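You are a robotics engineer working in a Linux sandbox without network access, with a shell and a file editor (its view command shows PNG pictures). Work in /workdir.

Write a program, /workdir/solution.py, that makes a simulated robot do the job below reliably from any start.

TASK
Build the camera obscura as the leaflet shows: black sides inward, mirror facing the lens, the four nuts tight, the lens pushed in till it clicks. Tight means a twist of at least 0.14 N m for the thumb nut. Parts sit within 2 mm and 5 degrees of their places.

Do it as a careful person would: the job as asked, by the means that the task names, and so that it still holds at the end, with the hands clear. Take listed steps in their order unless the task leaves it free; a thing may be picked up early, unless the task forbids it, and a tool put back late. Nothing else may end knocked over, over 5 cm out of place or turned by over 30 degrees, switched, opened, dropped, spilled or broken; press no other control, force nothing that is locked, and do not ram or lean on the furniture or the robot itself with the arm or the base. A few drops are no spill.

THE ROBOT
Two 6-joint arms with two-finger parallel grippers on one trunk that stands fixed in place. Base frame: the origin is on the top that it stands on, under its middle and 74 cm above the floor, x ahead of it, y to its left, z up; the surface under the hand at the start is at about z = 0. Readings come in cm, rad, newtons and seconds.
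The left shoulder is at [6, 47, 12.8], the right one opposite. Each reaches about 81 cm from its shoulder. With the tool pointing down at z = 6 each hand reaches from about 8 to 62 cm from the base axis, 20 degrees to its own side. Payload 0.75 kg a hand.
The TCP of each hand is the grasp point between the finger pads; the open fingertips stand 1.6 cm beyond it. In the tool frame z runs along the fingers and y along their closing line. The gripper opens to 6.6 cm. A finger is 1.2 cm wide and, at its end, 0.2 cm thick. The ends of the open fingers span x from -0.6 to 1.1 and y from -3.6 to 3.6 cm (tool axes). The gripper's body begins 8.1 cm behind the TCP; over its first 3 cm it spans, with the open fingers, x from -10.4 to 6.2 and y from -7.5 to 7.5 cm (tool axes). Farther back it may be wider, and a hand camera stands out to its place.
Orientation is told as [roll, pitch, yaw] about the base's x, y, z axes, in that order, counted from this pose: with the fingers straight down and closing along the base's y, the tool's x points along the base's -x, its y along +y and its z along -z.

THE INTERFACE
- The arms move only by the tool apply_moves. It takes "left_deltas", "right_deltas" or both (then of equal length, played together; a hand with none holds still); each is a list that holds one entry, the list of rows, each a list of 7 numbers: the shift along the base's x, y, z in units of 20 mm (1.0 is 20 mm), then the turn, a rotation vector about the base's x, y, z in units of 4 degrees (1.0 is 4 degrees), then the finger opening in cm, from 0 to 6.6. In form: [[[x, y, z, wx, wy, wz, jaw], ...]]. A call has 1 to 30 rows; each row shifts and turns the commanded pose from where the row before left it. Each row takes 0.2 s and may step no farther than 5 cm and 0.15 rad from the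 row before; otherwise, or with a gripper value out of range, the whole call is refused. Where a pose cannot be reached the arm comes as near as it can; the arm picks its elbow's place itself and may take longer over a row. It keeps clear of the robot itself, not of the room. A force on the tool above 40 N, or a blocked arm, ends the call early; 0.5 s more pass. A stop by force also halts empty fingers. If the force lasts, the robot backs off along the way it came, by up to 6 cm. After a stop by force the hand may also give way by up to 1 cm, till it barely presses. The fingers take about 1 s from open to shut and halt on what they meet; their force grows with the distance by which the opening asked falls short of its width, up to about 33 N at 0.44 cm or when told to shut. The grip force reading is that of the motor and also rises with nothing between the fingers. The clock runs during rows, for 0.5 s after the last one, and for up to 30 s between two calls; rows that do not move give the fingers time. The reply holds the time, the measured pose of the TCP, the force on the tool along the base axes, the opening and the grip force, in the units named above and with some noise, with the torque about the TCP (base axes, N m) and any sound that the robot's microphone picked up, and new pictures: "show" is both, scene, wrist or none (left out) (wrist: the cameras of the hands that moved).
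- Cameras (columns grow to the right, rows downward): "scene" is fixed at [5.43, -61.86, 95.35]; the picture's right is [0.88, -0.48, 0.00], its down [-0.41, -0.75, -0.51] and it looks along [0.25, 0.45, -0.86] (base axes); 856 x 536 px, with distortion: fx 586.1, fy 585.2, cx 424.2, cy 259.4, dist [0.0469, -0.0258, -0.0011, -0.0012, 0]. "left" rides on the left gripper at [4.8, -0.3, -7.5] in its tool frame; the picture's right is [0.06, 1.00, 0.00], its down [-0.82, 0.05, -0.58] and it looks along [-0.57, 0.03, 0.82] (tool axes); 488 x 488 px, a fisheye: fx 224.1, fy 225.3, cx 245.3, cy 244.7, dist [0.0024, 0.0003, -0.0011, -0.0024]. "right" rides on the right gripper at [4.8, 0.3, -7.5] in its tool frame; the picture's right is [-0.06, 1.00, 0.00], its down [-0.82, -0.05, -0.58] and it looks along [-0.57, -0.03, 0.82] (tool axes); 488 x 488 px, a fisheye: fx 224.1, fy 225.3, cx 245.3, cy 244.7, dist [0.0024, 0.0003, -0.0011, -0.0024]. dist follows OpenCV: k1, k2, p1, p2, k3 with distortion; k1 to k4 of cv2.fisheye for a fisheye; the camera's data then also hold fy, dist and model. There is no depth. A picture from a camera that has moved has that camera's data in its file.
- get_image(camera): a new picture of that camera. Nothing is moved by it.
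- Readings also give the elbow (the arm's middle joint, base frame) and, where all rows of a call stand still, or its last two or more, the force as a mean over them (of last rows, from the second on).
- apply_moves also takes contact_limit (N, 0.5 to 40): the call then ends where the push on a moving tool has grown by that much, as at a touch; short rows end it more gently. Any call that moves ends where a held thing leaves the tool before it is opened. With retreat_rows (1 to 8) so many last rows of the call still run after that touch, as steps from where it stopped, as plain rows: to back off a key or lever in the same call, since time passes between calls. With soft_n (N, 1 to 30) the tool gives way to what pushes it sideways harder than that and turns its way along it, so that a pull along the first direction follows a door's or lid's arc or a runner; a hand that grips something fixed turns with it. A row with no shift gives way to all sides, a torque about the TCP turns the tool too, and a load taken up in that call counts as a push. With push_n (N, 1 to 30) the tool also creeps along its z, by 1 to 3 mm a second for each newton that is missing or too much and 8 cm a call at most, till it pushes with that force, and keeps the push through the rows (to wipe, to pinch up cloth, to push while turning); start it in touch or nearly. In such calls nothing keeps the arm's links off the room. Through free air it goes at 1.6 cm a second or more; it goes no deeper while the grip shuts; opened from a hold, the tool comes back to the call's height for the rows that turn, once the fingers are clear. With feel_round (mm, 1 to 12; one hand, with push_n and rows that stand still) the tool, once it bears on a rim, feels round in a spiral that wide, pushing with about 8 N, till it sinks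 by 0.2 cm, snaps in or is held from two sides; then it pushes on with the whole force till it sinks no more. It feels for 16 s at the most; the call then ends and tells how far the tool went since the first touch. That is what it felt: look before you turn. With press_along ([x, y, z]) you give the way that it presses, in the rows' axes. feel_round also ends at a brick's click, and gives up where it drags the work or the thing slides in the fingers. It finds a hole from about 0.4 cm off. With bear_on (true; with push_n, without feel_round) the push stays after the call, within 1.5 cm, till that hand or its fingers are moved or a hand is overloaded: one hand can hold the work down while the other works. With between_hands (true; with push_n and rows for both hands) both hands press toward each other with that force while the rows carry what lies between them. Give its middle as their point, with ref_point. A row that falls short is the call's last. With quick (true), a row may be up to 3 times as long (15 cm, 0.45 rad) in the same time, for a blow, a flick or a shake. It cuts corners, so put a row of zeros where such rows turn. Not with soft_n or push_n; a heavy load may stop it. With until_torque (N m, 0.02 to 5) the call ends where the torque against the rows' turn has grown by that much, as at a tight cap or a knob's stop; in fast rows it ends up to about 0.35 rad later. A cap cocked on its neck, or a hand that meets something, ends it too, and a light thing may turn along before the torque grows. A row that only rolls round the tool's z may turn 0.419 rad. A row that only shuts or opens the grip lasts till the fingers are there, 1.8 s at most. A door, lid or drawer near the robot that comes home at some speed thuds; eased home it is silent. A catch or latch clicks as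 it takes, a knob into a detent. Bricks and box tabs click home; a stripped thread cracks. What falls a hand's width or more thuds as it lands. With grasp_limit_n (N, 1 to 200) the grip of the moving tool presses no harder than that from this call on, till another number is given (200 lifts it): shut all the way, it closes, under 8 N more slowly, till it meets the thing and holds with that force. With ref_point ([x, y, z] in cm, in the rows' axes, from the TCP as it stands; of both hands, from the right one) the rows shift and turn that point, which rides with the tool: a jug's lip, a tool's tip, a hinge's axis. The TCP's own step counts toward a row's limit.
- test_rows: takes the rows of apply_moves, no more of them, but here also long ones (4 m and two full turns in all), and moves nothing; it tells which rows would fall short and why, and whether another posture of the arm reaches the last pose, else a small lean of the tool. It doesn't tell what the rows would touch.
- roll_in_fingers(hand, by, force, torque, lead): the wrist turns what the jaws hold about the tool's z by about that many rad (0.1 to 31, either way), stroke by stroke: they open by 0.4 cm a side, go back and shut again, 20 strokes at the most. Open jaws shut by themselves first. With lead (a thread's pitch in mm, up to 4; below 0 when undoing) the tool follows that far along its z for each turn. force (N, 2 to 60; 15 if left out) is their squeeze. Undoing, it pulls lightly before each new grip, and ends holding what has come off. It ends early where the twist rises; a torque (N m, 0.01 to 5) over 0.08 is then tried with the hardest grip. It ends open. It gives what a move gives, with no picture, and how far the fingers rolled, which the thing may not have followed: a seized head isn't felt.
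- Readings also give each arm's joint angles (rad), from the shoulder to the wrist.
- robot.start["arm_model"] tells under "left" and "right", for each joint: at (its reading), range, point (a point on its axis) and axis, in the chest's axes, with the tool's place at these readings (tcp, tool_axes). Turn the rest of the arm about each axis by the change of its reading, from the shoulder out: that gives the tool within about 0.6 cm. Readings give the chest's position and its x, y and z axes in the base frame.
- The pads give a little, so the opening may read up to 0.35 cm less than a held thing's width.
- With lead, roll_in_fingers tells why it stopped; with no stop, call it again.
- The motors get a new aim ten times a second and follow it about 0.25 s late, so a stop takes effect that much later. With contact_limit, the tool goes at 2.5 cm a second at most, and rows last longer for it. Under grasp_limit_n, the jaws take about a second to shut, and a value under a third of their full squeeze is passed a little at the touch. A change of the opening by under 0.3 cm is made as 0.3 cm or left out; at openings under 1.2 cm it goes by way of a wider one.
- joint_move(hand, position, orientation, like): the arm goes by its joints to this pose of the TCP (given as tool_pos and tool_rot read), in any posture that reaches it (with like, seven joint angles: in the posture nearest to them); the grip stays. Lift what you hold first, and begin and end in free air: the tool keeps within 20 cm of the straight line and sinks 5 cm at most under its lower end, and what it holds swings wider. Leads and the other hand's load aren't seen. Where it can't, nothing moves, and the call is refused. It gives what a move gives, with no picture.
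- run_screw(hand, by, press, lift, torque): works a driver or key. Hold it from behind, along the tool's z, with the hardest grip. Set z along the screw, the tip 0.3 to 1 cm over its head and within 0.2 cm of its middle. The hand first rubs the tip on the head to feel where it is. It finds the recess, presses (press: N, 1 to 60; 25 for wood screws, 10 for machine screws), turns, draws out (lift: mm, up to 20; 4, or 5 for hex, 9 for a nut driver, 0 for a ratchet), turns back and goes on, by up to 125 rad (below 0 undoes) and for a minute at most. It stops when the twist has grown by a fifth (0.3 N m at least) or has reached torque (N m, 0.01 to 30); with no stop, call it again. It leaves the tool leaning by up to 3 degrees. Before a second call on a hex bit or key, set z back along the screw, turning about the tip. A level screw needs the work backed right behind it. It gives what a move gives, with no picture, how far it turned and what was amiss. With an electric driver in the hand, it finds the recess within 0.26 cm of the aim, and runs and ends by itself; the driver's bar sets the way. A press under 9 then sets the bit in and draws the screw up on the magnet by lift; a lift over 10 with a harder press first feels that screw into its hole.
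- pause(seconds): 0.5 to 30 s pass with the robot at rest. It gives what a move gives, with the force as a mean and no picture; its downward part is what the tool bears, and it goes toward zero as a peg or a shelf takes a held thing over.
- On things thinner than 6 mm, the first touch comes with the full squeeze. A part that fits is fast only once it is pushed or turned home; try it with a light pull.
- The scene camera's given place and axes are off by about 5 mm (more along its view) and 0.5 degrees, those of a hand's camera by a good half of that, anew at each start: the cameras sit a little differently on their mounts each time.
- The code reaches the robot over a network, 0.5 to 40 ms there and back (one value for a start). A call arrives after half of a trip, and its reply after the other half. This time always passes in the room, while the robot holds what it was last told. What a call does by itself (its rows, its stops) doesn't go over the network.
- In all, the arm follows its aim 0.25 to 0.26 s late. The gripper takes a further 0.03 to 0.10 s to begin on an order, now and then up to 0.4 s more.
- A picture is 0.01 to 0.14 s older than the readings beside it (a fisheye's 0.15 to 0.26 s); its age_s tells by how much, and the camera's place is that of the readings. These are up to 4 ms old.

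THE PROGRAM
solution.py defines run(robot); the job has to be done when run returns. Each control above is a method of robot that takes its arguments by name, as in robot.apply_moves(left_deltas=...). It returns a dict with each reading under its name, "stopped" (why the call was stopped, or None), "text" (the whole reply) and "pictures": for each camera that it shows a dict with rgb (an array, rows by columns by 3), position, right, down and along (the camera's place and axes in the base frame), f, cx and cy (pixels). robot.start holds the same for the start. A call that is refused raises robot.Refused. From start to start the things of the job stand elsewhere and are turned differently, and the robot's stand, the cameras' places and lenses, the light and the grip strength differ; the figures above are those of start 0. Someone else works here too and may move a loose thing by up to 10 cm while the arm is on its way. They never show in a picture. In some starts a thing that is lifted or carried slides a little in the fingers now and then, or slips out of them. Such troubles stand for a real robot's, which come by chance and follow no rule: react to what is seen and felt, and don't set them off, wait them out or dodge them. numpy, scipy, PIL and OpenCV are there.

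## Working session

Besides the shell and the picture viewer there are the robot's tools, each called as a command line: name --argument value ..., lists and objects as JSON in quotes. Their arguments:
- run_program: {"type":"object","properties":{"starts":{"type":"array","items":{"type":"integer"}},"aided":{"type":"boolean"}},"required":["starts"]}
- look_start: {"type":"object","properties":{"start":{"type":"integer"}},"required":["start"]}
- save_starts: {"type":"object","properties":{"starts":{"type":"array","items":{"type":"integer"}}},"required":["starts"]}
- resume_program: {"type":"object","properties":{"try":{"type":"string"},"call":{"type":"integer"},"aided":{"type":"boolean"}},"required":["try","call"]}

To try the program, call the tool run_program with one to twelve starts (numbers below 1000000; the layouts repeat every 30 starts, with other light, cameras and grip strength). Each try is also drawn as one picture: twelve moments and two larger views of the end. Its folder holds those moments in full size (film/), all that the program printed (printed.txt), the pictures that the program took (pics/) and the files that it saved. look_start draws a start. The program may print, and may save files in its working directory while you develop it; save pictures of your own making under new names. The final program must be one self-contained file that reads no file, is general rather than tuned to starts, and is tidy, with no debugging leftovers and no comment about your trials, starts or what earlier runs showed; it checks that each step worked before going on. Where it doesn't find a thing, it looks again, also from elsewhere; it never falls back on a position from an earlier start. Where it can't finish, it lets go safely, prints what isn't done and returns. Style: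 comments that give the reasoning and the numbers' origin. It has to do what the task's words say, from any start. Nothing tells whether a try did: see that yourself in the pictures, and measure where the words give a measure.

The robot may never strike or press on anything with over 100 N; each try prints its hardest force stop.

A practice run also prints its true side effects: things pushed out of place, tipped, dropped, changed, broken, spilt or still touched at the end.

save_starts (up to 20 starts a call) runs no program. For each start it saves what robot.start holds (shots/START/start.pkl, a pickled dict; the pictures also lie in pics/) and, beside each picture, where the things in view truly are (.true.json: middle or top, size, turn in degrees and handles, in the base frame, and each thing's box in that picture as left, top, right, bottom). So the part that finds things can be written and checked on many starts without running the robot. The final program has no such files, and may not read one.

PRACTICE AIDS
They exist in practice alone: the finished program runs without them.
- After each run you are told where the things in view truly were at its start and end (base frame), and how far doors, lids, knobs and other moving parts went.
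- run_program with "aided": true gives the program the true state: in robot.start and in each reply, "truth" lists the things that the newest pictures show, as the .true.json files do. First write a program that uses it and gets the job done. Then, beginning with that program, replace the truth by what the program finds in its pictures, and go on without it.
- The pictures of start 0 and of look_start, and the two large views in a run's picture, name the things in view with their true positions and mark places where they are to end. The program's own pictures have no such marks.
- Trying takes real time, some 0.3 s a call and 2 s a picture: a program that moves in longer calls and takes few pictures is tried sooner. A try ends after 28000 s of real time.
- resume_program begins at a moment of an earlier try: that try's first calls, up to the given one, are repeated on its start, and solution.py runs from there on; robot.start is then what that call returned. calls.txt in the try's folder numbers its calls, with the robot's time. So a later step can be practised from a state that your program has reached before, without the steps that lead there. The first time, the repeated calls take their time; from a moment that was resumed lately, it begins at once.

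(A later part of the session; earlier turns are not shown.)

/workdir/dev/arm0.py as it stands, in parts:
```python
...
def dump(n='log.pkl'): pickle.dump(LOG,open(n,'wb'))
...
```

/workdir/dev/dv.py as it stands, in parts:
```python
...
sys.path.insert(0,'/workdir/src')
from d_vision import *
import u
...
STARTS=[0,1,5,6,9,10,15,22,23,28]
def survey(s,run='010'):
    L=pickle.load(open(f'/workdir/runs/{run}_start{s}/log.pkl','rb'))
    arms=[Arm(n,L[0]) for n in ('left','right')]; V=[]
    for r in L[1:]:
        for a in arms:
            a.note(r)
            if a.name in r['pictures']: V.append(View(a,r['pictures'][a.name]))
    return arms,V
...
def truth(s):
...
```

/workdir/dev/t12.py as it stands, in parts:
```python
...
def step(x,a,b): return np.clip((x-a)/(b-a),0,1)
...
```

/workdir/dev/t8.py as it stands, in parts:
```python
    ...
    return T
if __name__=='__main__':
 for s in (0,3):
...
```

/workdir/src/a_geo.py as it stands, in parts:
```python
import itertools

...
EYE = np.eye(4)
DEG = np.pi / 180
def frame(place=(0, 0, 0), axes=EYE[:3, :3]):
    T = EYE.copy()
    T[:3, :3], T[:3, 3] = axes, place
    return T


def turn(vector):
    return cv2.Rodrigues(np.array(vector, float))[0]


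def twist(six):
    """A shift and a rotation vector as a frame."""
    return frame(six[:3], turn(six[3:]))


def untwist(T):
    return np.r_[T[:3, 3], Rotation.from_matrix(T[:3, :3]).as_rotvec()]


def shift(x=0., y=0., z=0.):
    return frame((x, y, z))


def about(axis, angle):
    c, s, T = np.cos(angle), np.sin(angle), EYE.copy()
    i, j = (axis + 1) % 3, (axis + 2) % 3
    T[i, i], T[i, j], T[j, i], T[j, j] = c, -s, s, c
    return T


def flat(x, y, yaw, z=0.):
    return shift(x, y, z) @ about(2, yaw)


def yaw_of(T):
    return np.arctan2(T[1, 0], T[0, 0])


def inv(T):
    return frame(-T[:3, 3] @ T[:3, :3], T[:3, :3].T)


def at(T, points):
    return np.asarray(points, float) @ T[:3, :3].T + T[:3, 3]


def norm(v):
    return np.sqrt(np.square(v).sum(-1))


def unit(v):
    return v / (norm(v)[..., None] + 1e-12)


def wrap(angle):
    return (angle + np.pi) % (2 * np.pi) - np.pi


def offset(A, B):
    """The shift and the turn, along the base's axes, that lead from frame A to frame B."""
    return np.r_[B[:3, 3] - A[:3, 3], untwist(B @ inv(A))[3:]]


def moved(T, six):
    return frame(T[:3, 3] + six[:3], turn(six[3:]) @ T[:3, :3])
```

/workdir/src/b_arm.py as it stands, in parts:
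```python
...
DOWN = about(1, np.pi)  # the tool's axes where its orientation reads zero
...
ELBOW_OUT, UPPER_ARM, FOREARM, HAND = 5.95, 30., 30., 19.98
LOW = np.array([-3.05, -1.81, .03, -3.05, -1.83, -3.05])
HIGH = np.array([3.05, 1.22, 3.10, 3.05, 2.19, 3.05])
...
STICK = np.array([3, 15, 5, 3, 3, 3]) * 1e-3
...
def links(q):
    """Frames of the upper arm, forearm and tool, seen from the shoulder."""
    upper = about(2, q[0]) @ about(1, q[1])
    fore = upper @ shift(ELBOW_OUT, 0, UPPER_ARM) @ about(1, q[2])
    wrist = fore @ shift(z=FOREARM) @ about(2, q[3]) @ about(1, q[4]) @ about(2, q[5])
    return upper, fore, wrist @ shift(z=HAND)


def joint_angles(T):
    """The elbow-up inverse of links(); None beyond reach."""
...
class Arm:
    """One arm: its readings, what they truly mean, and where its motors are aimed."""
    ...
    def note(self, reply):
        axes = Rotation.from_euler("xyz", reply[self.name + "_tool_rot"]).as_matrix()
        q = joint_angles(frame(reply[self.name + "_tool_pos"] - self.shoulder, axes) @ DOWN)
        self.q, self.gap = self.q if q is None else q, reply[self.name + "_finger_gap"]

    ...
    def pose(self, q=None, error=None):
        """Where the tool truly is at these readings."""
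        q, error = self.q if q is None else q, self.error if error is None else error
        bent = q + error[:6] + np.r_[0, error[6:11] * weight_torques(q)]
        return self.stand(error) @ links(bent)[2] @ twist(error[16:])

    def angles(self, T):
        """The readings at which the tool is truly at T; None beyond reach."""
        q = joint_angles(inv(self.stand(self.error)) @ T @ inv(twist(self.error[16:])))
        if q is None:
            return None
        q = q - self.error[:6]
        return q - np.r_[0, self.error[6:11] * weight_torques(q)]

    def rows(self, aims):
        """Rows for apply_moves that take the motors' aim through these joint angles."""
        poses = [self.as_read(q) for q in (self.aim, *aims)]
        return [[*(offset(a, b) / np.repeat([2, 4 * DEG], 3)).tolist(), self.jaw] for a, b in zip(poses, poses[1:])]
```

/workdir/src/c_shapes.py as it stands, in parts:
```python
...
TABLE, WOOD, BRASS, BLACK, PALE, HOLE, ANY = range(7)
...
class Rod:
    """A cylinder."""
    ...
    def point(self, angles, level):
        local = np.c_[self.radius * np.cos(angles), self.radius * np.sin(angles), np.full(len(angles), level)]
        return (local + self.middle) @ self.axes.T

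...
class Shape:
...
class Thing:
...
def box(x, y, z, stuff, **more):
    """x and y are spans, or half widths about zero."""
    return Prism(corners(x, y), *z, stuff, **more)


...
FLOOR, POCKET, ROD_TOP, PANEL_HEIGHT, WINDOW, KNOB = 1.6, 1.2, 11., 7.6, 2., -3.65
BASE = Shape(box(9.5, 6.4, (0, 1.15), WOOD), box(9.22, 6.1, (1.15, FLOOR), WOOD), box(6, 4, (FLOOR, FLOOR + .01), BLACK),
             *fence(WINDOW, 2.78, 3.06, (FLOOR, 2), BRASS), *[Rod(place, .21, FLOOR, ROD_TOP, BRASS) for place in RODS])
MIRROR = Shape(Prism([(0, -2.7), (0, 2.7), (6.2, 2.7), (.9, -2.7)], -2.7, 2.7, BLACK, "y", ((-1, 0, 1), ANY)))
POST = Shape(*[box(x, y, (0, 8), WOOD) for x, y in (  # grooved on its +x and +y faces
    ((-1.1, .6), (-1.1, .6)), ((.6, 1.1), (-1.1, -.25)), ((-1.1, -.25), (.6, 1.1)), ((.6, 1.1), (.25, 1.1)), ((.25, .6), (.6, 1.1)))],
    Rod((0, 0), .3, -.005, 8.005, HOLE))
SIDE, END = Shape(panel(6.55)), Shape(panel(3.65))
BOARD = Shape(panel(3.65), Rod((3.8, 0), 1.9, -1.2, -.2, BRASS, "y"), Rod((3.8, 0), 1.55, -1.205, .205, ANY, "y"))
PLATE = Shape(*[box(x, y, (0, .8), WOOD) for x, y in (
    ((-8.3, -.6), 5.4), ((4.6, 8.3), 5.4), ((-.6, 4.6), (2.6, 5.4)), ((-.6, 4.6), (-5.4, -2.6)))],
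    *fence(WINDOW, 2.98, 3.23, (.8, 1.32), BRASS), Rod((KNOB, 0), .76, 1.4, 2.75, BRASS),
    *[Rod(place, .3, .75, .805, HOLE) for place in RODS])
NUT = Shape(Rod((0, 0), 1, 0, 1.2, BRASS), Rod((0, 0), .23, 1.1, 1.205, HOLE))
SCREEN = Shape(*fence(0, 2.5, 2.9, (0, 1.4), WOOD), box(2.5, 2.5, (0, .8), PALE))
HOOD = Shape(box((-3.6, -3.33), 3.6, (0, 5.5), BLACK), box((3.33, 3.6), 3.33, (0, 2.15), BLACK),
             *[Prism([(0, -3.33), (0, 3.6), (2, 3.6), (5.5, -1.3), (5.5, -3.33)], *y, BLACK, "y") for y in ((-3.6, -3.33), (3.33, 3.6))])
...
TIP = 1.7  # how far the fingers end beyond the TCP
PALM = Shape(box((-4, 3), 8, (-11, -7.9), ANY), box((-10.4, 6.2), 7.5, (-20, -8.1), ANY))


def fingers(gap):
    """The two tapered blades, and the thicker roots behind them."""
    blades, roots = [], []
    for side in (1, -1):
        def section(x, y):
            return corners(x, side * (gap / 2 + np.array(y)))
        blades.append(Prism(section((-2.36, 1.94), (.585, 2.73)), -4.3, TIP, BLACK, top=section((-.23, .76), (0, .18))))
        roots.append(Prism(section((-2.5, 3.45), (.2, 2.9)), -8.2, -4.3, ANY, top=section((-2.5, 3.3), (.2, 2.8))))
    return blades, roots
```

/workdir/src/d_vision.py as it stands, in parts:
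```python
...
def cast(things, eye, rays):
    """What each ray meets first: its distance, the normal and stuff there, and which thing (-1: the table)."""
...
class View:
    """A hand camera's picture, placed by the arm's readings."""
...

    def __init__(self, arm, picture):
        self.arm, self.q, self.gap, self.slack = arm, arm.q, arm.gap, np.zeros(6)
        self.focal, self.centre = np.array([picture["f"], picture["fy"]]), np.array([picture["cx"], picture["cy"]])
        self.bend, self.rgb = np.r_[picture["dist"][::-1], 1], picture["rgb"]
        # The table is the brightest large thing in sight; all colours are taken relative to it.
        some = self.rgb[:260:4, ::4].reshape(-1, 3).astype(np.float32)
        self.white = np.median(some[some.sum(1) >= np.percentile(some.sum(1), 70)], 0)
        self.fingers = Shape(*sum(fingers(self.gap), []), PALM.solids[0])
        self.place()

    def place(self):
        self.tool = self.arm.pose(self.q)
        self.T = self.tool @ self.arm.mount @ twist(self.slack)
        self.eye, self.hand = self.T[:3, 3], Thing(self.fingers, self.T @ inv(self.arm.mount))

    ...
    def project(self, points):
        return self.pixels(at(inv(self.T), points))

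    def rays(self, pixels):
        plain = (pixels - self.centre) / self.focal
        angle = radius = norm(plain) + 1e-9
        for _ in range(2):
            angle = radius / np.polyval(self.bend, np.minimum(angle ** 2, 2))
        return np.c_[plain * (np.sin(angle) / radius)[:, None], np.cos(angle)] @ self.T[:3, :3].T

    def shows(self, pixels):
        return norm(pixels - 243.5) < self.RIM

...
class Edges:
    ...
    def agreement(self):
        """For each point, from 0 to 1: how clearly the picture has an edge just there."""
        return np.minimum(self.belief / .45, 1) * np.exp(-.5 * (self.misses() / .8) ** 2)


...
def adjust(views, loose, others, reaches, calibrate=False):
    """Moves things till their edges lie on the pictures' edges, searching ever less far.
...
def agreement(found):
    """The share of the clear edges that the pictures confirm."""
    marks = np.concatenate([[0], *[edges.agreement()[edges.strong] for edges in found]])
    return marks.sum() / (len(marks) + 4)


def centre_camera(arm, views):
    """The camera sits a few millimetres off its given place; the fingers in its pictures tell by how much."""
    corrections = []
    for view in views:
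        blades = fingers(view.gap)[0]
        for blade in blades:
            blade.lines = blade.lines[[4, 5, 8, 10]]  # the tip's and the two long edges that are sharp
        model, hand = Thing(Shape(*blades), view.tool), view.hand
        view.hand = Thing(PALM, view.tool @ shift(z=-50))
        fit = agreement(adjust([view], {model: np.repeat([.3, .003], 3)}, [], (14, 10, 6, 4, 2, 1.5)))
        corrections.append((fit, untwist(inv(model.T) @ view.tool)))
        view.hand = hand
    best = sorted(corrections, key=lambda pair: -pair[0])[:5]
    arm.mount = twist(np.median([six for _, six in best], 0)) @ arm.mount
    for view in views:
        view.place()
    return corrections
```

View /workdir/dev/a.png

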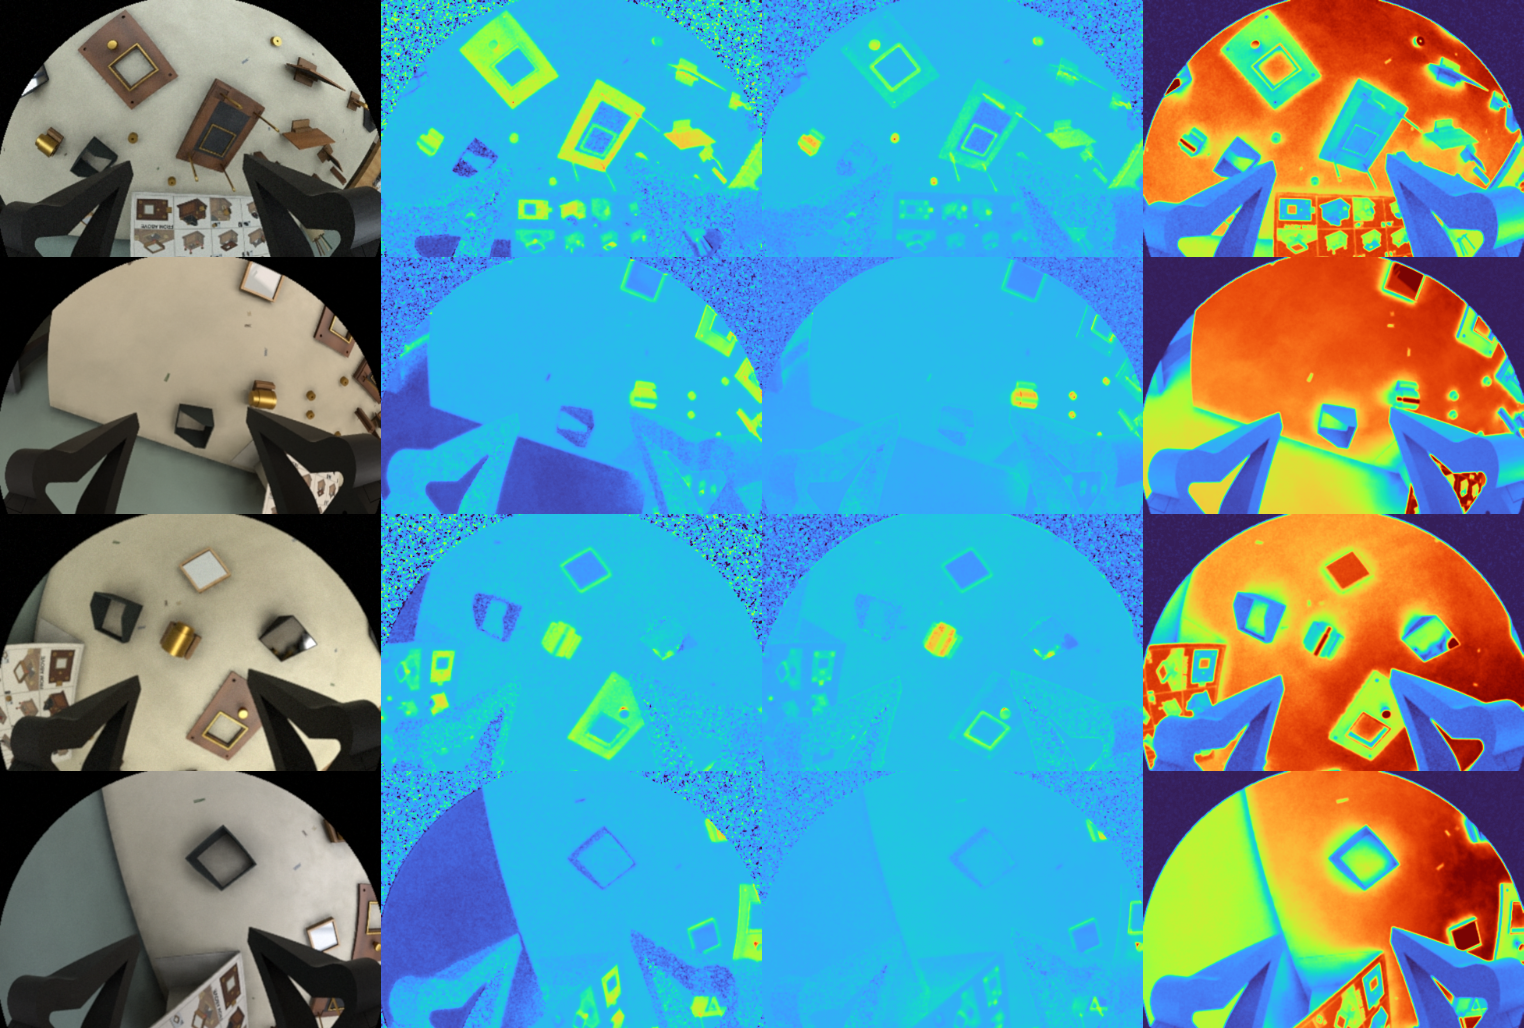

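```bash
cd /workdir/src; cat > e_find.py <<'E'
from d_vision import *

# ---------------------------------------------------------------- finding things

CELL = .5  # the search grid, cm
COARSE = np.stack(np.meshgrid(*[np.arange(1., 488, 3)] * 2), -1).reshape(-1, 2)  # every third pixel
# How well each stuff seen (columns: table, wood, brass, black, pale) suits the stuff expected (rows).
SUITS = np.array([[1, 0, 0, 0, .6], [0, 1, .5, .5, 0], [0, .4, 1, .2, 0], [0, .3, .1, 1, 0], [.4, 0, 0, 0, 1],
                  [0, 1, .5, 1, 0], [.5, .5, .5, .8, .8]], np.float32)
ON_TABLE = np.array([3, 3, .03, .002, .002, .5])  # how far a thing on the table may shift and turn in a fit
IN_STAND = np.array([3, 3, .05, .03, .004, .5])  # a panel can lean in its slot


def ramp(value, low, high):
    return np.clip((value - low) / (high - low), 0, 1)


def stuff_seen(view):
    """For each pixel, how much it looks like table, wood, brass, black and pale glass or paper."""
    def hues(colour):
        return np.log(colour[..., 0] / colour[..., 1]), np.log(colour[..., 1] / colour[..., 2]), colour[..., 1]

    colour = (cv2.GaussianBlur(view.rgb.astype(np.float32), (0, 0), .6) + 4) / (view.white + 4)
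    # The lamps differ in colour, so the table's own tint is followed across the picture.
    red, yellow, light = hues(colour[::8, ::8])
    plain = ((np.abs(red) < .1) & (np.abs(yellow) < .2) & (light > .6)).astype(np.float32)
    tint = (cv2.GaussianBlur(colour[::8, ::8] * plain[..., None], (0, 0), 6) + .01) / (cv2.GaussianBlur(plain, (0, 0), 6) + .01)[..., None]
    red, yellow, light = hues(colour / cv2.resize(tint, colour.shape[:2]))
    brass = ramp(yellow - red, .08, .25) * ramp(yellow, .15, .3)
    wood = ramp(red, .08, .18) * (1 - brass)
    black = ramp(light, .48, .33) * (1 - brass - wood)
    pale = ramp(yellow, -.04, -.1) * ramp(light, .7, .85) * (1 - brass - wood)
    return np.stack([1 - wood - brass - black - pale, wood, brass, black, pale], -1)


class Search:
    """Finds things in a few views. What is found, or known beforehand, is left out of later searches."""

    def __init__(self, views, known):
        self.views, self.known = views, []
        self.stuff = {view: (stuff_seen(view) * 255).astype(np.uint8) for view in views}
        self.rays = {view: view.rays(COARSE).astype(np.float32) for view in views}
        self.unexplained = {view: view.shows(COARSE) for view in views}
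        for view in views:
            self.hide(view, [view.hand, *view.robot])
        self.add(*known)

    def hide(self, view, things):
        covered = (cast(things, view.eye, self.rays[view])[3] >= 0).reshape(163, 163).astype(np.uint8)
        self.unexplained[view] &= cv2.dilate(covered, np.ones((3, 3))).ravel() == 0

    def add(self, *things):
        self.known += things
        for view in self.views:
            self.hide(view, things)

    def layer(self, xs, ys, z, views):
        """For each stuff, how well the points at this height suit it, over all views that see them."""
        points = np.stack(np.broadcast_arrays(xs[None], ys[:, None], z), -1).astype(np.float32)
        total = np.tile(np.float32([.12, .03, .03, .03, .03]), (*points.shape[:2], 1))
        for view in views:
            near = (30 / norm(points - view.eye)) ** 2
            some = near > .25
            pixels = np.clip(view.project(points[some]) + .5, 0, 487).astype(int)
            weight = near[some] * self.unexplained[view][pixels[:, 1] // 3 * 163 + pixels[:, 0] // 3] / 255
            total[some] += self.stuff[view][pixels[:, 1], pixels[:, 0]] * weight[:, None]
        return (total / total.sum(2, keepdims=True)) @ SUITS.T

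    def guesses(self, kind, middle, half, views, count):
        """The likeliest frames for a thing of this kind in that rectangle, from slices through its shape."""
        shape = kind.shape
        pad = int((norm(np.maximum(-shape.low, shape.high)[:2]) + 2) / CELL)
        xs, ys = [np.arange(-int(h / CELL) - pad, int(h / CELL) + pad + 1) * CELL + m for m, h in zip(middle, half)]
        grid = np.stack(np.meshgrid(*[np.arange(-pad, pad + 1) * CELL] * 2), -1).reshape(-1, 2)
        score = np.zeros((len(kind.yaws), len(ys), len(xs)), np.float32)
        for z in kind.slices:
            suits = self.layer(xs, ys, z + kind.rest[2, 3], views)
            for number, yaw in enumerate(kind.yaws):
                points = at(about(2, -yaw), np.c_[grid, np.full(len(grid), z)])
                distance, stuff = np.full(len(grid), np.inf), np.full(len(grid), -1)
                for solid in shape.solids:
                    gap = solid.distance(points)
                    distance, stuff = np.minimum(distance, gap), np.where(gap < .1, np.ravel(solid.stuff)[0], stuff)
                stuff[(distance > .6) & (distance < 1.7)] = TABLE
                for one in np.unique(stuff[stuff >= 0]):
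                    share = (stuff == one) / ((stuff == TABLE) if one == TABLE else (stuff > TABLE)).sum()
                    score[number] += cv2.filter2D(suits[..., one], -1, share.reshape(2 * pad + 1, -1).astype(np.float32))
        score, found = score[:, pad:-pad, pad:-pad] / (2 * len(kind.slices)), []
        for _ in range(count):
            k, j, i = np.unravel_index(score.argmax(), score.shape)
            found.append((score[k, j, i], flat(xs[pad + i], ys[pad + j], kind.yaws[k]) @ kind.rest))
            score[np.abs(wrap(kind.yaws - kind.yaws[k])) < .4, max(j - 4, 0):j + 5, max(i - 4, 0):i + 5] = 0
        return found

    def colours(self, thing, views):
        """How well the pictures' colours suit the thing, from 0 to 1."""
        marks = [[0.]]
        for view in views:
            _, _, stuff, which = cast([thing], view.eye, self.rays[view])
            some = (which == 0) & self.unexplained[view] & (stuff != ANY)
            x, y = COARSE[some].astype(int).T
            marks.append((self.stuff[view][y, x] * SUITS[stuff[some]]).sum(1) / 255)
        return np.concatenate(marks).mean()

    def best_views(self, thing, count=5):
        """The nearest views that show most of the thing."""
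        def worth(view):
            pixels = np.clip(view.project(at(thing.T, thing.shape.skin)) + .5, 0, 487).astype(int) // 3
            return self.unexplained[view][pixels[:, 1] * 163 + pixels[:, 0]].mean() ** 2 / norm(thing.middle - view.eye)
        return [view for view in sorted(self.views, key=worth)[-count:] if worth(view) > .003]

    def find(self, kind, middle, half, wanted=1):
        """Up to so many things of this kind, best first; each guess is fitted to the edges and then judged."""
        judged = []
        guesses = self.guesses(kind, middle, half, self.views, kind.tries * wanted + 2)
        for score, T in guesses:
            thing = kind.make(T)
            views = self.best_views(thing)
            if views and score > .54:
                edges = adjust(views, {thing: kind.play}, self.known, (6, 4, 2.5, 1.5))
                thing.marks = score, agreement(edges), self.colours(thing, views)
                judged.append((sum(thing.marks[1:]) / 2, thing))
        found = []
        for mark, thing in sorted(judged, key=lambda pair: -pair[0]):
            if mark > .55 and len(found) < wanted and all(norm(thing.middle - other.middle) > 2 for other in found):
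                found.append(thing)
        self.judged = judged
        self.add(*found)
        return found


class Kind:
    """A kind of part: its shape, the heights at which slices tell it best, and the turn after which it looks the same."""

    def __init__(self, name, shape, slices, period=360, count=1, rest=EYE, play=ON_TABLE, tries=4):
        self.name, self.shape, self.slices, self.count = name, shape, slices, count
        self.rest, self.play, self.tries = rest, play, tries
        self.yaws = np.arange(0, period, min(30, 5 * max(1, round(12 / shape.radius)))) * DEG

    def make(self, T):
        thing = Thing(self.shape, T, self.name)
        thing.kind = self
        return thing


KINDS = {kind.name: kind for kind in (
    Kind("base", BASE, (FLOOR,)),
    Kind("top plate", PLATE, (.75, 2.7)),
    Kind("side panel", SIDE, (3.5, 6.8), count=2, rest=shift(z=.8), play=IN_STAND),
    Kind("lens board", BOARD, (3.8, 6.8), rest=shift(z=.8), play=IN_STAND),
    Kind("end panel", END, (3.5, 6.8), rest=shift(z=.8), play=IN_STAND),
    Kind("hood", HOOD, (1.8, 4.8)),
    Kind("mirror block", MIRROR, (.7, 2.5, 4.5), tries=6),
    Kind("screen", SCREEN, (.75,), period=90),
    Kind("post", POST, (2, 7.5), period=90, count=4),
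    Kind("nut", NUT, (.8,), period=1, count=4, tries=2))}
TABLE_MIDDLE, TABLE_HALF = (32, 0), (42, 72)


def calibrate_on_base(views, known):
    """Finds the base in each picture by itself, then the arms' errors that make these sightings agree."""
    search, kind, sightings = Search(views, known), KINDS["base"], []
    for view in views:
        # Within about 40 degrees of straight down, the camera's unknown tilt hardly changes how the base looks.
        score, T = search.guesses(kind, view.eye[:2], (24, 24), [view], 1)[0]
        if score > .66:
            for half_turn in (EYE, about(2, np.pi)):
                base = kind.make(T @ half_turn)
                edges = adjust([view], {base: np.array([2, 2, 2, .08, .08, .1])}, [], (12, 9, 6, 4, 2.5, 1.5))
                if edges and edges[0].strong.sum() > 60:
                    sightings.append((agreement(edges), view, base.T, edges[0].strong.sum(), score))
    return sightings
E
python - <<'E'
import re
p='/workdir/src/d_vision.py'; s=open(p).read()
s=s.replace("def __init__(self, arm, picture):\n        self.arm, self.q, self.gap, self.slack = arm, arm.q, arm.gap, np.zeros(6)","def __init__(self, arm, picture, robot=()):\n        self.arm, self.q, self.gap, self.slack, self.robot = arm, arm.q, arm.gap, np.zeros(6), robot")
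open(p,'w').write(s)
p='/workdir/dev/dv.py'; s=open(p).read()
s=s.replace('from d_vision import *','from e_find import *')
open(p,'w').write(s)
E
cd ../dev; cat > t13.py <<'E'
from dv import *
for s in STARTS:
    arms,V=survey(s)
    for a in arms: centre_camera(a,[v for v in V if v.arm is a])
    t=time.time(); S=calibrate_on_base(V,[]); B=truth(s)[0]
    print(s,round(time.time()-t,1),end=': ')
    for v in V:
        x=sorted([x for x in S if x[1] is v],key=lambda x:-x[0])
        if x:
            o=offset(B.T,x[0][2]); print(f"{v.arm.name[0]}{V.index(v)//2} s{x[0][4]:.2f} a{x[0][0]:.2f}/{x[-1][0]:.2f} n{x[0][3]} d{norm(o[:3]):.1f},{norm(o[3:])/DEG:.0f}",end=' | ')
    print()
E
python t13.py
```

```text
0 11.4: l1 s0.81 a0.82/0.66 n715 d2.1,3 | r4 s0.74 a0.91/0.74 n559 d3.0,4 | r5 s0.72 a0.83/0.59 n606 d1.5,4 | r6 s0.68 a0.86/0.69 n540 d2.5,4 | r8 s0.69 a0.93/0.69 n509 d2.7,5 | r9 s0.83 a0.93/0.73 n608 d1.9,4 | 
1 10.3: l1 s0.80 a0.84/0.67 n569 d1.2,1 | r4 s0.78 a0.89/0.67 n521 d1.8,3 | r6 s0.70 a0.93/0.74 n506 d1.3,3 | r7 s0.73 a0.93/0.68 n548 d1.0,3 | r9 s0.81 a0.92/0.68 n562 d1.0,4 | 
5 10.2: l0 s0.78 a0.79/0.61 n680 d0.8,3 | l2 s0.80 a0.92/0.71 n603 d1.2,3 | l3 s0.76 a0.93/0.72 n583 d0.5,3 | l5 s0.79 a0.78/0.61 n550 d0.3,3 | r8 s0.79 a0.79/0.65 n628 d0.5,3 | 
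6 9.8: l0 s0.74 a0.93/0.66 n503 d2.5,4 | l4 s0.78 a0.93/0.70 n540 d2.5,4 | l5 s0.79 a0.94/0.73 n581 d1.3,4 | 
9 10.0: l1 s0.76 a0.69/0.52 n588 d1.7,3 | l2 s0.73 a0.76/0.61 n613 d1.7,3 | r4 s0.79 a0.82/0.67 n595 d0.4,5 | r6 s0.79 a0.91/0.68 n586 d0.5,5 | r7 s0.81 a0.91/0.70 n600 d1.7,5 | r8 s0.67 a0.84/0.63 n386 d2.4,5 | r9 s0.72 a0.79/0.59 n479 d2.2,5 | 
10 12.1: l0 s0.69 a0.84/0.63 n494 d0.4,1 | l1 s0.81 a0.85/0.70 n702 d0.4,1 | l2 s0.83 a0.85/0.68 n701 d0.4,1 | l3 s0.75 a0.76/0.60 n529 d0.2,1 | r6 s0.75 a0.75/0.58 n552 d0.8,3 | r7 s0.83 a0.90/0.71 n661 d0.9,3 | r8 s0.81 a0.87/0.68 n586 d0.9,3 | r9 s0.73 a0.82/0.58 n470 d0.6,3 | 
15 9.6: l1 s0.78 a0.61/0.51 n659 d1.0,2 | l2 s0.79 a0.79/0.67 n648 d1.2,2 | r4 s0.73 a0.79/0.67 n466 d1.0,4 | r6 s0.82 a0.93/0.72 n603 d0.8,4 | r7 s0.80 a0.91/0.72 n619 d1.6,4 | r8 s0.68 a0.88/0.63 n350 d1.9,4 | r9 s0.69 a0.89/0.70 n522 d1.7,3 | 
22 9.2: l0 s0.69 a0.74/0.57 n636 d0.3,1 | r9 s0.69 a0.73/0.58 n670 d0.7,1 | 
23 9.4: l1 s0.79 a0.79/0.65 n628 d1.6,3 | r4 s0.78 a0.83/0.66 n649 d0.9,3 | r5 s0.71 a0.85/0.61 n465 d0.4,3 | r7 s0.69 a0.83/0.55 n398 d1.5,3 | r9 s0.82 a0.94/0.70 n622 d1.0,3 | 
28 9.4: l1 s0.73 a0.81/0.67 n601 d2.7,6 | l2 s0.82 a0.75/0.60 n723 d2.1,6 | l3 s0.73 a0.68/0.58 n585 d1.2,6 | r7 s0.81 a0.70/0.56 n707 d2.3,4 | r8 s0.75 a0.71/0.59 n599 d2.9,4 | 
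```

```bash
cd /workdir/src; python - <<'E'
p='e_find.py'; s=open(p).read()
a=s.index('        shape = kind.shape\n        pad'); b=s.index('        score, found = score[')
s=s[:a]+'''        pad = kind.pad
        xs, ys = [np.arange(-int(h / CELL) - pad, int(h / CELL) + pad + 1) * CELL + m for m, h in zip(middle, half)]
        score = np.zeros((len(kind.yaws), len(ys), len(xs)), np.float32)
        for z, stencils in kind.stencils.items():
            suits = cv2.split(self.layer(xs, ys, z + kind.rest[2, 3], views))
            for number, stuff, stencil in stencils:
                score[number] += cv2.filter2D(suits[stuff], -1, stencil)
'''+s[b:]
s=s.replace('''        self.yaws = np.arange(0, period, min(30, 5 * max(1, round(12 / shape.radius)))) * DEG
''','''        self.yaws = np.arange(0, period, min(30, 5 * max(1, round(12 / shape.radius)))) * DEG
        self.pad = int((norm(np.maximum(-shape.low, shape.high)[:2]) + 2) / CELL)

    @functools.cached_property
    def stencils(self):
        """For each slice, turn and stuff: where that stuff belongs. Round the part the table should show."""
        grid = np.stack(np.meshgrid(*[np.arange(-self.pad, self.pad + 1) * CELL] * 2), -1).reshape(-1, 2)
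        stencils = {z: [] for z in self.slices}
        for z, (number, yaw) in itertools.product(self.slices, enumerate(self.yaws)):
            points = at(about(2, -yaw), np.c_[grid, np.full(len(grid), z)])
            distance, stuff = np.full(len(grid), np.inf), np.full(len(grid), -1)
            for solid in self.shape.solids:
                gap = solid.distance(points)
                distance, stuff = np.minimum(distance, gap), np.where(gap < .1, np.ravel(solid.stuff)[0], stuff)
            stuff[(distance > .6) & (distance < 1.7)] = TABLE
            for one in np.unique(stuff[stuff >= 0]):
                share = (stuff == one) / ((stuff == TABLE) if one == TABLE else (stuff > TABLE)).sum()
                stencils[z].append((number, one, share.reshape(2 * self.pad + 1, -1).astype(np.float32)))
        return stencils
''')
a=s.index('def calibrate_on_base')
s=s[:a]+'''def sight_base(view):
    """The base as this one picture shows it, however wrongly the camera is placed: (agreement, frame), or None."""
    kind = KINDS["base"]
    # Within about 40 degrees of straight down, the camera's unknown tilt hardly changes how the base looks.
    score, T = Search([view], []).guesses(kind, view.eye[:2], (26, 26), [view], 1)[0]
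    fits = []
    for half_turn in (EYE, about(2, np.pi)) if score > .66 else ():
        base = kind.make(T @ half_turn)
        edges = adjust([view], {base: np.array([2, 2, 2, .08, .08, .1])}, [], (12, 9, 6, 4, 2.5, 1.5))
        if edges and edges[0].strong.sum() > 200 and agreement(edges) > .55:
            fits.append((agreement(edges), base.T))
    return max(fits, key=lambda fit: fit[0], default=None)


def calibrate(sightings):
    """Finds the arms' errors that make all sightings of the base agree, and gives the base."""
    def alike(A, B):
        return norm(offset(A, B)[:3]) < 7 and norm(offset(A, B)[3:]) < 15 * DEG

    frames = [T for _, T in sightings.values()]
    usual = max(frames, key=lambda A: sum(alike(A, B) for B in frames))
    base = KINDS["base"].make(flat(*usual[:2, 3], yaw_of(usual)))
    views = [view for view, (_, T) in sightings.items() if alike(T, usual)]
    for view in views:  # each camera starts where it sees the base rightly; the fit shares that out among the joints
        view.slack = untwist(twist(view.slack) @ inv(view.T) @ base.T @ inv(sightings[view][1]) @ view.T)
        view.place()
    adjust(views, {base: ON_TABLE}, [], (6, 4, 3, 2, 1.5), calibrate=True)
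    return base, views
'''
open(p,'w').write(s)
p='a_geo.py'; s=open(p).read(); s=s.replace('import itertools','import functools\nimport itertools'); open(p,'w').write(s)
E
cd ../dev; cat > t13.py <<'E'
from dv import *
for s in [int(a) for a in sys.argv[1:]] or STARTS:
    arms,V=survey(s)
    for a in arms: centre_camera(a,[v for v in V if v.arm is a])
    t=time.time(); S={v:x for v in V for x in [sight_base(v)] if x}; TR=truth(s)
    base,used=calibrate(S)
    for v in V: v.place()
    print('==',s,round(time.time()-t,1),[sum(v.arm is a for v in used) for a in arms],offset(TR[0].T,base.T)/np.repeat([1,DEG],3),'slack',np.std([v.slack for v in used],0)/np.repeat([1,DEG],3))
    t=time.time(); se=Search(V,[base])
    for k in list(KINDS.values())[1:]:
        F=se.find(k,TABLE_MIDDLE,TABLE_HALF,k.count); out=[]
        for f in F:
            c=[x for x in TR if x.shape is f.shape]; b=min(c,key=lambda x:norm(x.middle-f.middle)); o=offset(b.T,f.T)
            out.append(f"{f.marks[0]:.2f},{f.marks[1]:.2f},{f.marks[2]:.2f} d{norm(o[:2]):.1f} {o[5]/DEG:.0f}")
            if 'panel' in k.name or 'board' in k.name: se.add(Thing(STAND,flat(*f.T[:2,3],yaw_of(f.T))))
        rest=[m for m,x in se.judged if all(norm(x.middle-f.middle)>2 for f in F)]
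        print('  ',k.name,out,'next %.2f'%max(rest,default=0))
    print('  time',time.time()-t)
E
python t13.py 9 10 28
```

```text
== 9 9.2 [2, 5] [0.46 0.13 0.   0.   0.01 0.04] slack [0.01 0.01 0.02 0.02 0.03 0.06]
   top plate [] next 0.14
   side panel ['0.63,0.57,0.78 d0.4 0', '0.72,0.35,0.92 d0.4 -0'] next 0.48
   lens board [] next 0.28
   end panel [] next 0.43
   hood ['0.69,0.68,0.89 d0.2 -0'] next 0.30
   mirror block [] next 0.38
   screen ['0.79,0.60,0.63 d0.3 -1'] next 0.29
   post ['0.85,0.76,0.88 d0.5 -1', '0.85,0.62,0.83 d0.4 1', '0.79,0.59,0.82 d0.4 90', '0.79,0.60,0.79 d0.3 0'] next 0.47
   nut ['0.89,0.69,0.81 d0.3 158', '0.90,0.63,0.85 d14.6 153', '0.91,0.65,0.80 d0.4 0', '0.92,0.44,0.84 d0.4 10'] next 0.54
  time 8.362393379211426
== 10 8.5 [4, 4] [ 0.04 -0.14 -0.    0.01  0.02  0.38] slack [0.01 0.01 0.01 0.02 0.01 0.02]
   top plate [] next 0.10
   side panel ['0.67,0.58,0.94 d0.1 0'] next 0.41
   lens board [] next 0.28
   end panel ['0.69,0.59,0.86 d0.2 0'] next 0.37
   hood ['0.70,0.59,0.84 d0.2 -1'] next 0.00
   mirror block [] next 0.53
   screen ['0.80,0.54,0.67 d0.3 -0'] next 0.29
   post ['0.82,0.79,0.85 d0.1 -0', '0.84,0.73,0.81 d0.1 -89', '0.73,0.65,0.88 d0.2 1', '0.85,0.68,0.83 d0.1 -89'] next 0.45
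   nut ['0.92,0.82,0.84 d29.5 -172', '0.90,0.71,0.91 d0.2 -96', '0.91,0.54,0.87 d0.2 -170', '0.89,0.44,0.82 d0.1 -167'] next 0.49
  time 8.100600242614746
== 28 8.1 [3, 2] [-0.3  -0.56 -0.   -0.   -0.01 -0.58] slack [0.01 0.01 0.01 0.01 0.03 0.02]
   top plate ['0.75,0.70,0.90 d0.8 -1'] next 0.10
   side panel ['0.68,0.50,0.89 d0.6 -1'] next 0.39
   lens board [] next 0.27
   end panel ['0.69,0.56,0.92 d0.6 -1'] next 0.31
   hood ['0.70,0.49,0.81 d1.1 0'] next 0.22
   mirror block ['0.62,0.22,0.88 d40.7 114'] next 0.40
   screen ['0.82,0.46,0.67 d1.2 90'] next 0.33
   post ['0.82,0.72,0.89 d0.8 -88', '0.84,0.73,0.87 d0.9 -92', '0.80,0.60,0.81 d0.6 2', '0.83,0.54,0.74 d0.5 180'] next 0.44
   nut ['0.91,0.72,0.83 d17.4 74', '0.89,0.64,0.82 d0.6 148', '0.89,0.52,0.90 d0.6 88', '0.90,0.52,0.86 d0.6 -8'] next 0.50
  time 7.985154867172241
```

```bash
cd /workdir/src; python - <<'E'
p='c_shapes.py'; s=open(p).read()
s=s.replace('''PALM = Shape(box((-4, 3), 8, (-11, -7.9), ANY), box((-10.4, 6.2), 7.5, (-20, -8.1), ANY))
''','''RAIL = box((-4, 3), 8, (-11, -7.9), ANY)  # what the hand's own camera sees of the palm
PALM = Shape(box((-10.4, 6.2), 7.5, (-12, -8.1), ANY), box((3.6, 6), 1.6, (-8.1, -7), ANY), box((-8, 5), 5, (-24, -12), ANY))
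LINKS = Shape(box((-3.5, 4), 5.5, (-4, UPPER_ARM + 4), ANY)), Shape(box(4, 4.5, (-4, FOREARM + 3), ANY))
ARM_FOOT = Shape(Rod((0, 0), 11.3, 0, 2, ANY), Rod((0, 0), 7.5, 2, 16, ANY), box((-17, 0), 5, (0, 8), ANY))
MAST = Shape(Rod((0, 0), 5.3, 0, 5, ANY), Rod((-1, 0), 3.3, 5, 45, ANY))
''')
s=s.replace('''    return blades, roots
''','''    return blades, roots


@functools.cache
def finger_shape(gap):
    return Shape(*sum(fingers(gap), []))


def hand_parts(tool, gap):
    return [Thing(finger_shape(round(gap, 1)), tool, "fingers"), Thing(PALM, tool, "palm")]


def arm_parts(arm, q):
    return [Thing(shape, shift(*arm.shoulder) @ T, "arm") for shape, T in zip(LINKS, links(q))]


def clearance(movers, obstacles, far=4.):
    """About the least distance between two sets of things, as far as it is under far."""
    for mover, obstacle in itertools.product(movers, obstacles):
        if norm(mover.middle - obstacle.middle) < mover.shape.radius + obstacle.shape.radius + far:
            for a, b in ((mover, obstacle), (obstacle, mover)):
                points = at(inv(a.T) @ b.T, b.shape.skin)
                near = points[((points > a.shape.low - far) & (points < a.shape.high + far)).all(1)]
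                if len(near):
                    far = min(far, a.shape.distance(near).min())
    return far


def lowest(thing):
    return at(thing.T, thing.shape.skin)[:, 2].min()
''')
open(p,'w').write(s)
p='d_vision.py'; s=open(p).read()
s=s.replace('PALM.solids[0])','RAIL)')
s=s.replace('''        model, hand = Thing(Shape(*blades), view.tool), view.hand
        view.hand = Thing(PALM, view.tool @ shift(z=-50))
''','''        model, view.hand = Thing(Shape(*blades), view.tool), Thing(Shape(RAIL), view.tool)
''').replace('        view.hand = hand\n','').replace('    return corrections\n','')
open(p,'w').write(s)
E
cat > f_rig.py <<'E'
from e_find import *

# ---------------------------------------------------------------- moving


class Trouble(Exception):
    """A step did not work."""


FINE = np.array([.6, 1.5, .8, 1.5, 1.5, 2]) * 1e-3  # a joint this near its goal is left alone (about 0.4 mm each)
STRAIGHT = np.arctan2(ELBOW_OUT, UPPER_ARM)  # the elbow's reading when the arm is stretched


def strain(q):
    """How awkward a posture is: 0 when easy, infinite when too near a joint's end or full stretch."""
    if q is None or (q < LOW + .07).any() or (q > HIGH - .07).any() or q[2] < STRAIGHT + 20 * DEG or q[4] < .3:
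        return np.inf
    return (max(0, STRAIGHT + 50 * DEG - q[2]) / (15 * DEG)) ** 2 + (max(0, abs(q[3]) - .9) / .5) ** 2


def raised(q, height):
    """The posture with the wrist that much higher, drawn in as far as reach demands."""
    T = links(q)[2]
    wrist = T[:3, 3] - HAND * T[:3, 2]
    top = wrist[2] + height
    radius = min(norm(wrist[:2]), np.sqrt(max(max(norm(wrist), 57) ** 2 - top ** 2, 100)))
    higher = joint_angles(shift(*(unit(wrist[:2]) * radius - wrist[:2]), height) @ T)
    if higher is None:
        return q
    higher[5] = q[5] + wrap(higher[5] - q[5])
    return np.clip(higher, LOW + .07, HIGH - .07)


class Rig:
    """The robot with its two arms, and the things that it has to keep clear of."""

    def __init__(self, robot):
        self.robot, self.reply, self.things = robot, robot.start, []
        self.left, self.right = self.arms = [Arm(name, robot.start) for name in ("left", "right")]
        self.fixed = [Thing(MAST, EYE, "mast"), *[Thing(ARM_FOOT, shift(*arm.shoulder[:2]), "foot") for arm in self.arms]]

    def other(self, arm):
        return self.right if arm is self.left else self.left

    def call(self, control, **arguments):
        self.reply = getattr(self.robot, control)(**arguments)
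        for arm in self.arms:
            arm.note(self.reply)
        return self.reply

    def send(self, aims, still=0, show="none", **options):
        """Takes each arm's motors through its list of aims. False if the call was stopped."""
        count = max(map(len, aims.values())) + still
        rows = {arm: (arm.rows(path) + [[0] * 6 + [arm.jaw]] * count)[:count] for arm, path in aims.items()}
        for first in range(0, count, 30):
            deltas = {arm.name + "_deltas": [some[first:first + 30]] for arm, some in rows.items()}
            reply = self.call("apply_moves", show=show if first + 30 >= count else "none", **deltas, **options)
            if reply["stopped"] or "out of reach" in reply["text"]:
                print("   stop:", reply["text"][:200].replace("\n", " "))
                for arm in aims:
                    arm.aim = arm.q
                return False
        for arm, path in aims.items():
            arm.aim = path[-1] if len(path) else arm.aim
        return True

    def follow(self, paths, free=True, **options):
        """Moves along joint paths, each aim leading its joint by what friction holds back.

        The aim drifts a little with every row. In free air it is therefore reckoned anew from where the joints stop.
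        """
        before, aims, ways = {arm: arm.q for arm in paths}, {}, {}
        for arm, path in paths.items():
            ways[arm] = np.clip(np.diff([arm.q, *path], axis=0) * len(path) / FINE / 1.5, -1, 1)
            ways[arm] *= np.abs(ways[arm]) > .66
            aims[arm] = path + ways[arm] * STICK
        done = self.send(aims, **options)
        for arm in paths if done and free else ():
            sliding = (np.abs(arm.q - before[arm]) > 2 * FINE) & (np.abs(ways[arm][-1]) == 1)
            arm.aim = arm.q + np.where(sliding, ways[arm][-1] * STICK, np.clip(arm.aim - arm.q, -.8 * STICK, .8 * STICK))
        return done

    def line(self, arm, T, step=1.5):
        """Joint angles along the straight way to a pose."""
        start = arm.pose()
        way = offset(start, T)
        count = int(max(norm(way[:3]) / step, norm(way[3:]) / .1)) + 1
        path = [arm.angles(moved(start, way * (k + 1) / count)) for k in range(count)]
        if any(q is None or (q < LOW).any() or (q > HIGH).any() or abs(q[5] - arm.q[5]) > 2 for q in path):
            raise Trouble("a straight move is out of reach")
        return np.array(path)

    def glide(self, arm, T, step=1.5, **options):
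        return self.follow({arm: self.line(arm, T, step)}, **options)

    def settle(self, arm, T, within=.1, point=(0, 0, 0), rounds=8):
        """Corrects in free air till that point of the tool is so near its place; in height twice as much is let pass."""
        for _ in range(rounds):
            miss = (at(arm.pose(), point) - at(T, point)) * [1, 1, .5]
            if norm(miss) < within and norm(offset(arm.pose(), T)[3:]) < .3 * DEG + within / 20:
                return True
            self.glide(arm, T)
        return False

    def grip(self, arm, opening, still=1, **options):
        arm.jaw = opening
        return self.send({arm: []}, still, **options)

    def body(self, arm, q, gap=None):
        """The hand and what it holds."""
        tool = arm.pose(q)
        held = [Thing(arm.load.shape, tool @ arm.hold, arm.load.name)] if arm.load else []
        return hand_parts(tool, arm.gap if gap is None else gap) + held

    def robot_parts(self, arm):
        """What this arm's hand and camera have to reckon with of the robot."""
        other = self.other(arm)
        return self.fixed + arm_parts(other, other.q) + self.body(other, other.q)

    def room(self, arm, q, far=4.):
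        """How far the hand, its load and the forearm are from everything in this posture."""
        body, (upper, fore) = self.body(arm, q), arm_parts(arm, q)
        obstacles = self.things + self.robot_parts(arm)
        far = clearance(body, obstacles + [upper], min(far, *map(lowest, body)))
        return clearance([fore], obstacles, far)

    def sweep(self, arm, postures, pace=1.):
        """Joint angles, row by row, straight through these postures: 3.5 cm or 0.12 rad a row at most."""
        path = []
        for a, b in zip(postures, postures[1:]):
            poses = [links(q)[2] for q in np.linspace(a, b, 7)]
            ways = np.array([offset(*pair) for pair in zip(poses, poses[1:])]) * 6 / pace
            path += list(np.linspace(a, b, int(max(norm(ways[:, :3]).max() / 3.5, norm(ways[:, 3:]).max() / .12)) + 2)[1:])
        return np.array(path)

    def route(self, arm, goal):
        """A way to this posture that keeps 2.5 cm from things, or as far as its nearer end allows."""
        start = arm.q
        ends = [(links(q)[2][:3, 3], self.room(arm, q, 2.5)) for q in (start, goal)]

        def clear(q):
            need = min(2.5, *[room - .15 + .15 * norm(links(q)[2][:3, 3] - place) for place, room in ends])
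            return self.room(arm, q, need) >= need

        ways = [[], *[[raised(start, h), raised(goal, h)] for h in (4, 8, 13, 19)]]
        for height in (8, 14):  # with the arm drawn in, there is room to turn the hand
            a, b = raised(start, height), raised(goal, height)
            ways.append([a, *[np.r_[q[0], HOME[1:5], q[5]] for q in (a, b)], b])
        for way in ways:
            path = self.sweep(arm, [start, *way, goal], .8 if arm.load else 1)
            if all(clear(q) for q in path[::2]) and all(clear(q) for q in path[1::2]):
                return path
        raise Trouble("no clear way for the " + arm.name + " arm")

    def travel(self, arm, goal, **options):
        if not self.follow({arm: self.route(arm, goal)}, **options):
            raise Trouble("the " + arm.name + " arm was stopped on its way")

    def park(self, arm):
        if np.abs(arm.q - HOME)[:5].max() > .2:
            self.travel(arm, np.r_[HOME[:5], arm.q[5]])

    def view(self, arm):
        """The view in the last reply."""
        return View(arm, self.reply["pictures"][arm.name], self.robot_parts(arm) + arm_parts(arm, arm.q)[:1])

    def snap(self, arm):
        self.send({arm: []}, 1, "wrist")
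        return self.view(arm)

    def vantage(self, arm, point, distance, yaw):
        """An easy, clear posture with that point in the open part of the picture, the hand turned about so."""
        outward, choices = unit(np.r_[point[:2] - arm.shoulder[:2], 0]), []
        for lean, extra in itertools.product((0, 12, 24, 36, 48), (0, .3, -.3)):
            axes = turn(np.cross(outward, [0, 0, 1]) * lean * DEG) @ (about(2, yaw + extra) @ DOWN)[:3, :3]
            eye = point - distance * axes @ unit(np.array([-.08, 0, 1]))
            q = arm.angles(frame(eye - axes @ arm.mount[:3, 3], axes))
            choices.append((strain(q) + (lean / 25) ** 2 + abs(extra), q))
        for cost, q in sorted(choices, key=lambda choice: choice[0]):
            if cost < np.inf and self.room(arm, q) >= 3:
                return q
        return None

    def look_from(self, arm, q):
        # A picture is up to 0.26 s old, so the hand rests for two rows first.
        self.travel(arm, q, still=2, show="wrist")
        return self.view(arm)


HOME = np.array([0, -.35, 1.75, 0, 1.74, 0])  # the hand 28 cm ahead of its shoulder, pointing down from 28 cm
E
cat > g_job.py <<'E'
from f_rig import *

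# Where the left hand looks from at first (the right one mirrors it): x, y, z, then yaw and two leans in degrees.
# The turns vary widely so that each joint's error shows.
SURVEY = [(17, 10, 24, -110, 0, 10), (26, -1, 24, -60, -20, 0), (36, 5, 24, 20, -10, 18), (34, 14, 21, -120, 10, -15),
          (16, 23, 24, 30, 5, -10), (28, 26, 27, -20, -10, 10), (43, 24, 23, -80, 0, -15), (52, 36, 23, 50, -10, 20),
          (46, 52, 24, -30, -10, -5), (31, 51, 25, 30, 10, 5)]


class Job(Rig):
    def survey_views(self):
        """One hand sweeps outward while the other sweeps inward; both stay above everything on the table."""
        def posture(arm, x, y, z, yaw, pitch, roll):
            return arm.angles(flat(x, arm.side * y, arm.side * yaw * DEG, z) @ DOWN @ about(1, pitch * DEG) @ about(0, arm.side * roll * DEG))

        self.park(self.right)
        views = []
        for places in zip(SURVEY, SURVEY[::-1]):
            self.follow({arm: self.sweep(arm, [arm.q, posture(arm, *place)]) for arm, place in zip(self.arms, places)}, still=2, show="wrist")
            views += [self.view(arm) for arm in self.arms]
        return views

    def survey(self):
        views = self.survey_views()
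        for arm in self.arms:
            centre_camera(arm, [view for view in views if view.arm is arm])
        sightings = {view: seen for view in views for seen in [sight_base(view)] if seen}
        base, _ = calibrate(sightings)
        self.things = [base]
        for arm in (self.right, self.left):
            self.park(self.other(arm))
            bearing = np.arctan2(*(base.middle - arm.shoulder)[1::-1])
            for roll, distance in ((130, 30), (70, 25), (0, 30), (-70, 25), (-130, 30))[::int(np.sign(arm.q[5]) or 1)]:
                q = self.vantage(arm, at(base.T, (0, 0, 2)), distance, bearing - roll * DEG)
                if q is not None:
                    views.append(self.look_from(arm, q))
        self.views = views
E
cat > /workdir/dev/harness.py <<'E'
"""Development only: runs the steps, counts calls, pickles the state after each step."""
import sys,os,time,pickle,traceback,glob
sys.path.insert(0,'/workdir/src'); sys.setrecursionlimit(10000)
import numpy as np
np.set_printoptions(precision=2,suppress=True,linewidth=200)
class Counting:
    def __init__(s,robot,n=0): s.r=robot; s.n=n; s.start=robot.start; s.Refused=robot.Refused; s.log=[]
    def __getattr__(s,k):
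        f=getattr(s.r,k)
        def g(**a):
            r=f(**a); s.n+=1
            return r
        return g
def save(job,name):
    r=job.robot; job.robot=None
    pickle.dump((r.n,job),open(f'{name}.pkl','wb')); job.robot=r
    print(f'[{name}] call {r.n} t={job.reply["clock"]:.0f} cpu={time.process_time():.0f}',flush=True)
def load(path,robot=None):
    n,job=pickle.load(open(path,'rb'))
    if robot: job.robot=Counting(robot,n)
    return job
def start_no(): return int(os.getcwd().split('start')[-1].split('_')[0])
E
cat > /workdir/solution.py <<'E'
import os; os.environ['OPENBLAS_NUM_THREADS']='1'
import sys; sys.path.insert(0,'/workdir/dev')
from harness import *
from g_job import *
def run(robot):
    cv2.setNumThreads(1)
    job=Job(Counting(robot)); job.survey(); print(len(job.views)); save(job,'survey')
E
cd /workdir/dev; cat > fake.py <<'E'
"""A kinematic stand-in for the robot, to catch plain bugs before a real try."""
from dv import *
class Fake:
    Refused=RuntimeError
    def __init__(s,n):
        s.L=pickle.load(open(f'/workdir/runs/010_start{n}/log.pkl','rb')); s.start=s.L[0]; s.r=dict(s.start); s.i=0
    def apply_moves(s,show='none',**k):
        s.r=dict(s.r,stopped=None,text='')
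        for h in ('left','right'):
            T=frame(s.r[h+'_tool_pos'],Rotation.from_euler('xyz',s.r[h+'_tool_rot']).as_matrix())
            for row in k.get(h+'_deltas',[[]])[0]:
                assert norm(np.array(row[:3]))*2<5 and norm(np.array(row[3:6]))*4*DEG<.15,row
                T=moved(T,np.array(row[:6])*np.repeat([2,4*DEG],3)); s.r['clock']+=.2
            s.r[h+'_tool_pos']=list(T[:3,3]); s.r[h+'_tool_rot']=list(Rotation.from_matrix(T[:3,:3]).as_euler('xyz'))
        if show!='none': s.i=min(s.i+1,10); s.r['pictures']=s.L[s.i]['pictures']
        return s.r
if __name__=='__main__':
    from g_job import *
    from harness import *
    print(links(HOME)[2])
    j=Job(Counting(Fake(6))); j.survey(); print(len(j.views),j.reply['clock'],time.process_time())
E
python fake.py
```

```text
[[-1.    0.    0.   24.9 ]
 [ 0.    1.    0.    0.  ]
 [-0.    0.   -1.   15.34]
 [ 0.    0.    0.    1.  ]]
29 98.00000000000085 9.303667443
```

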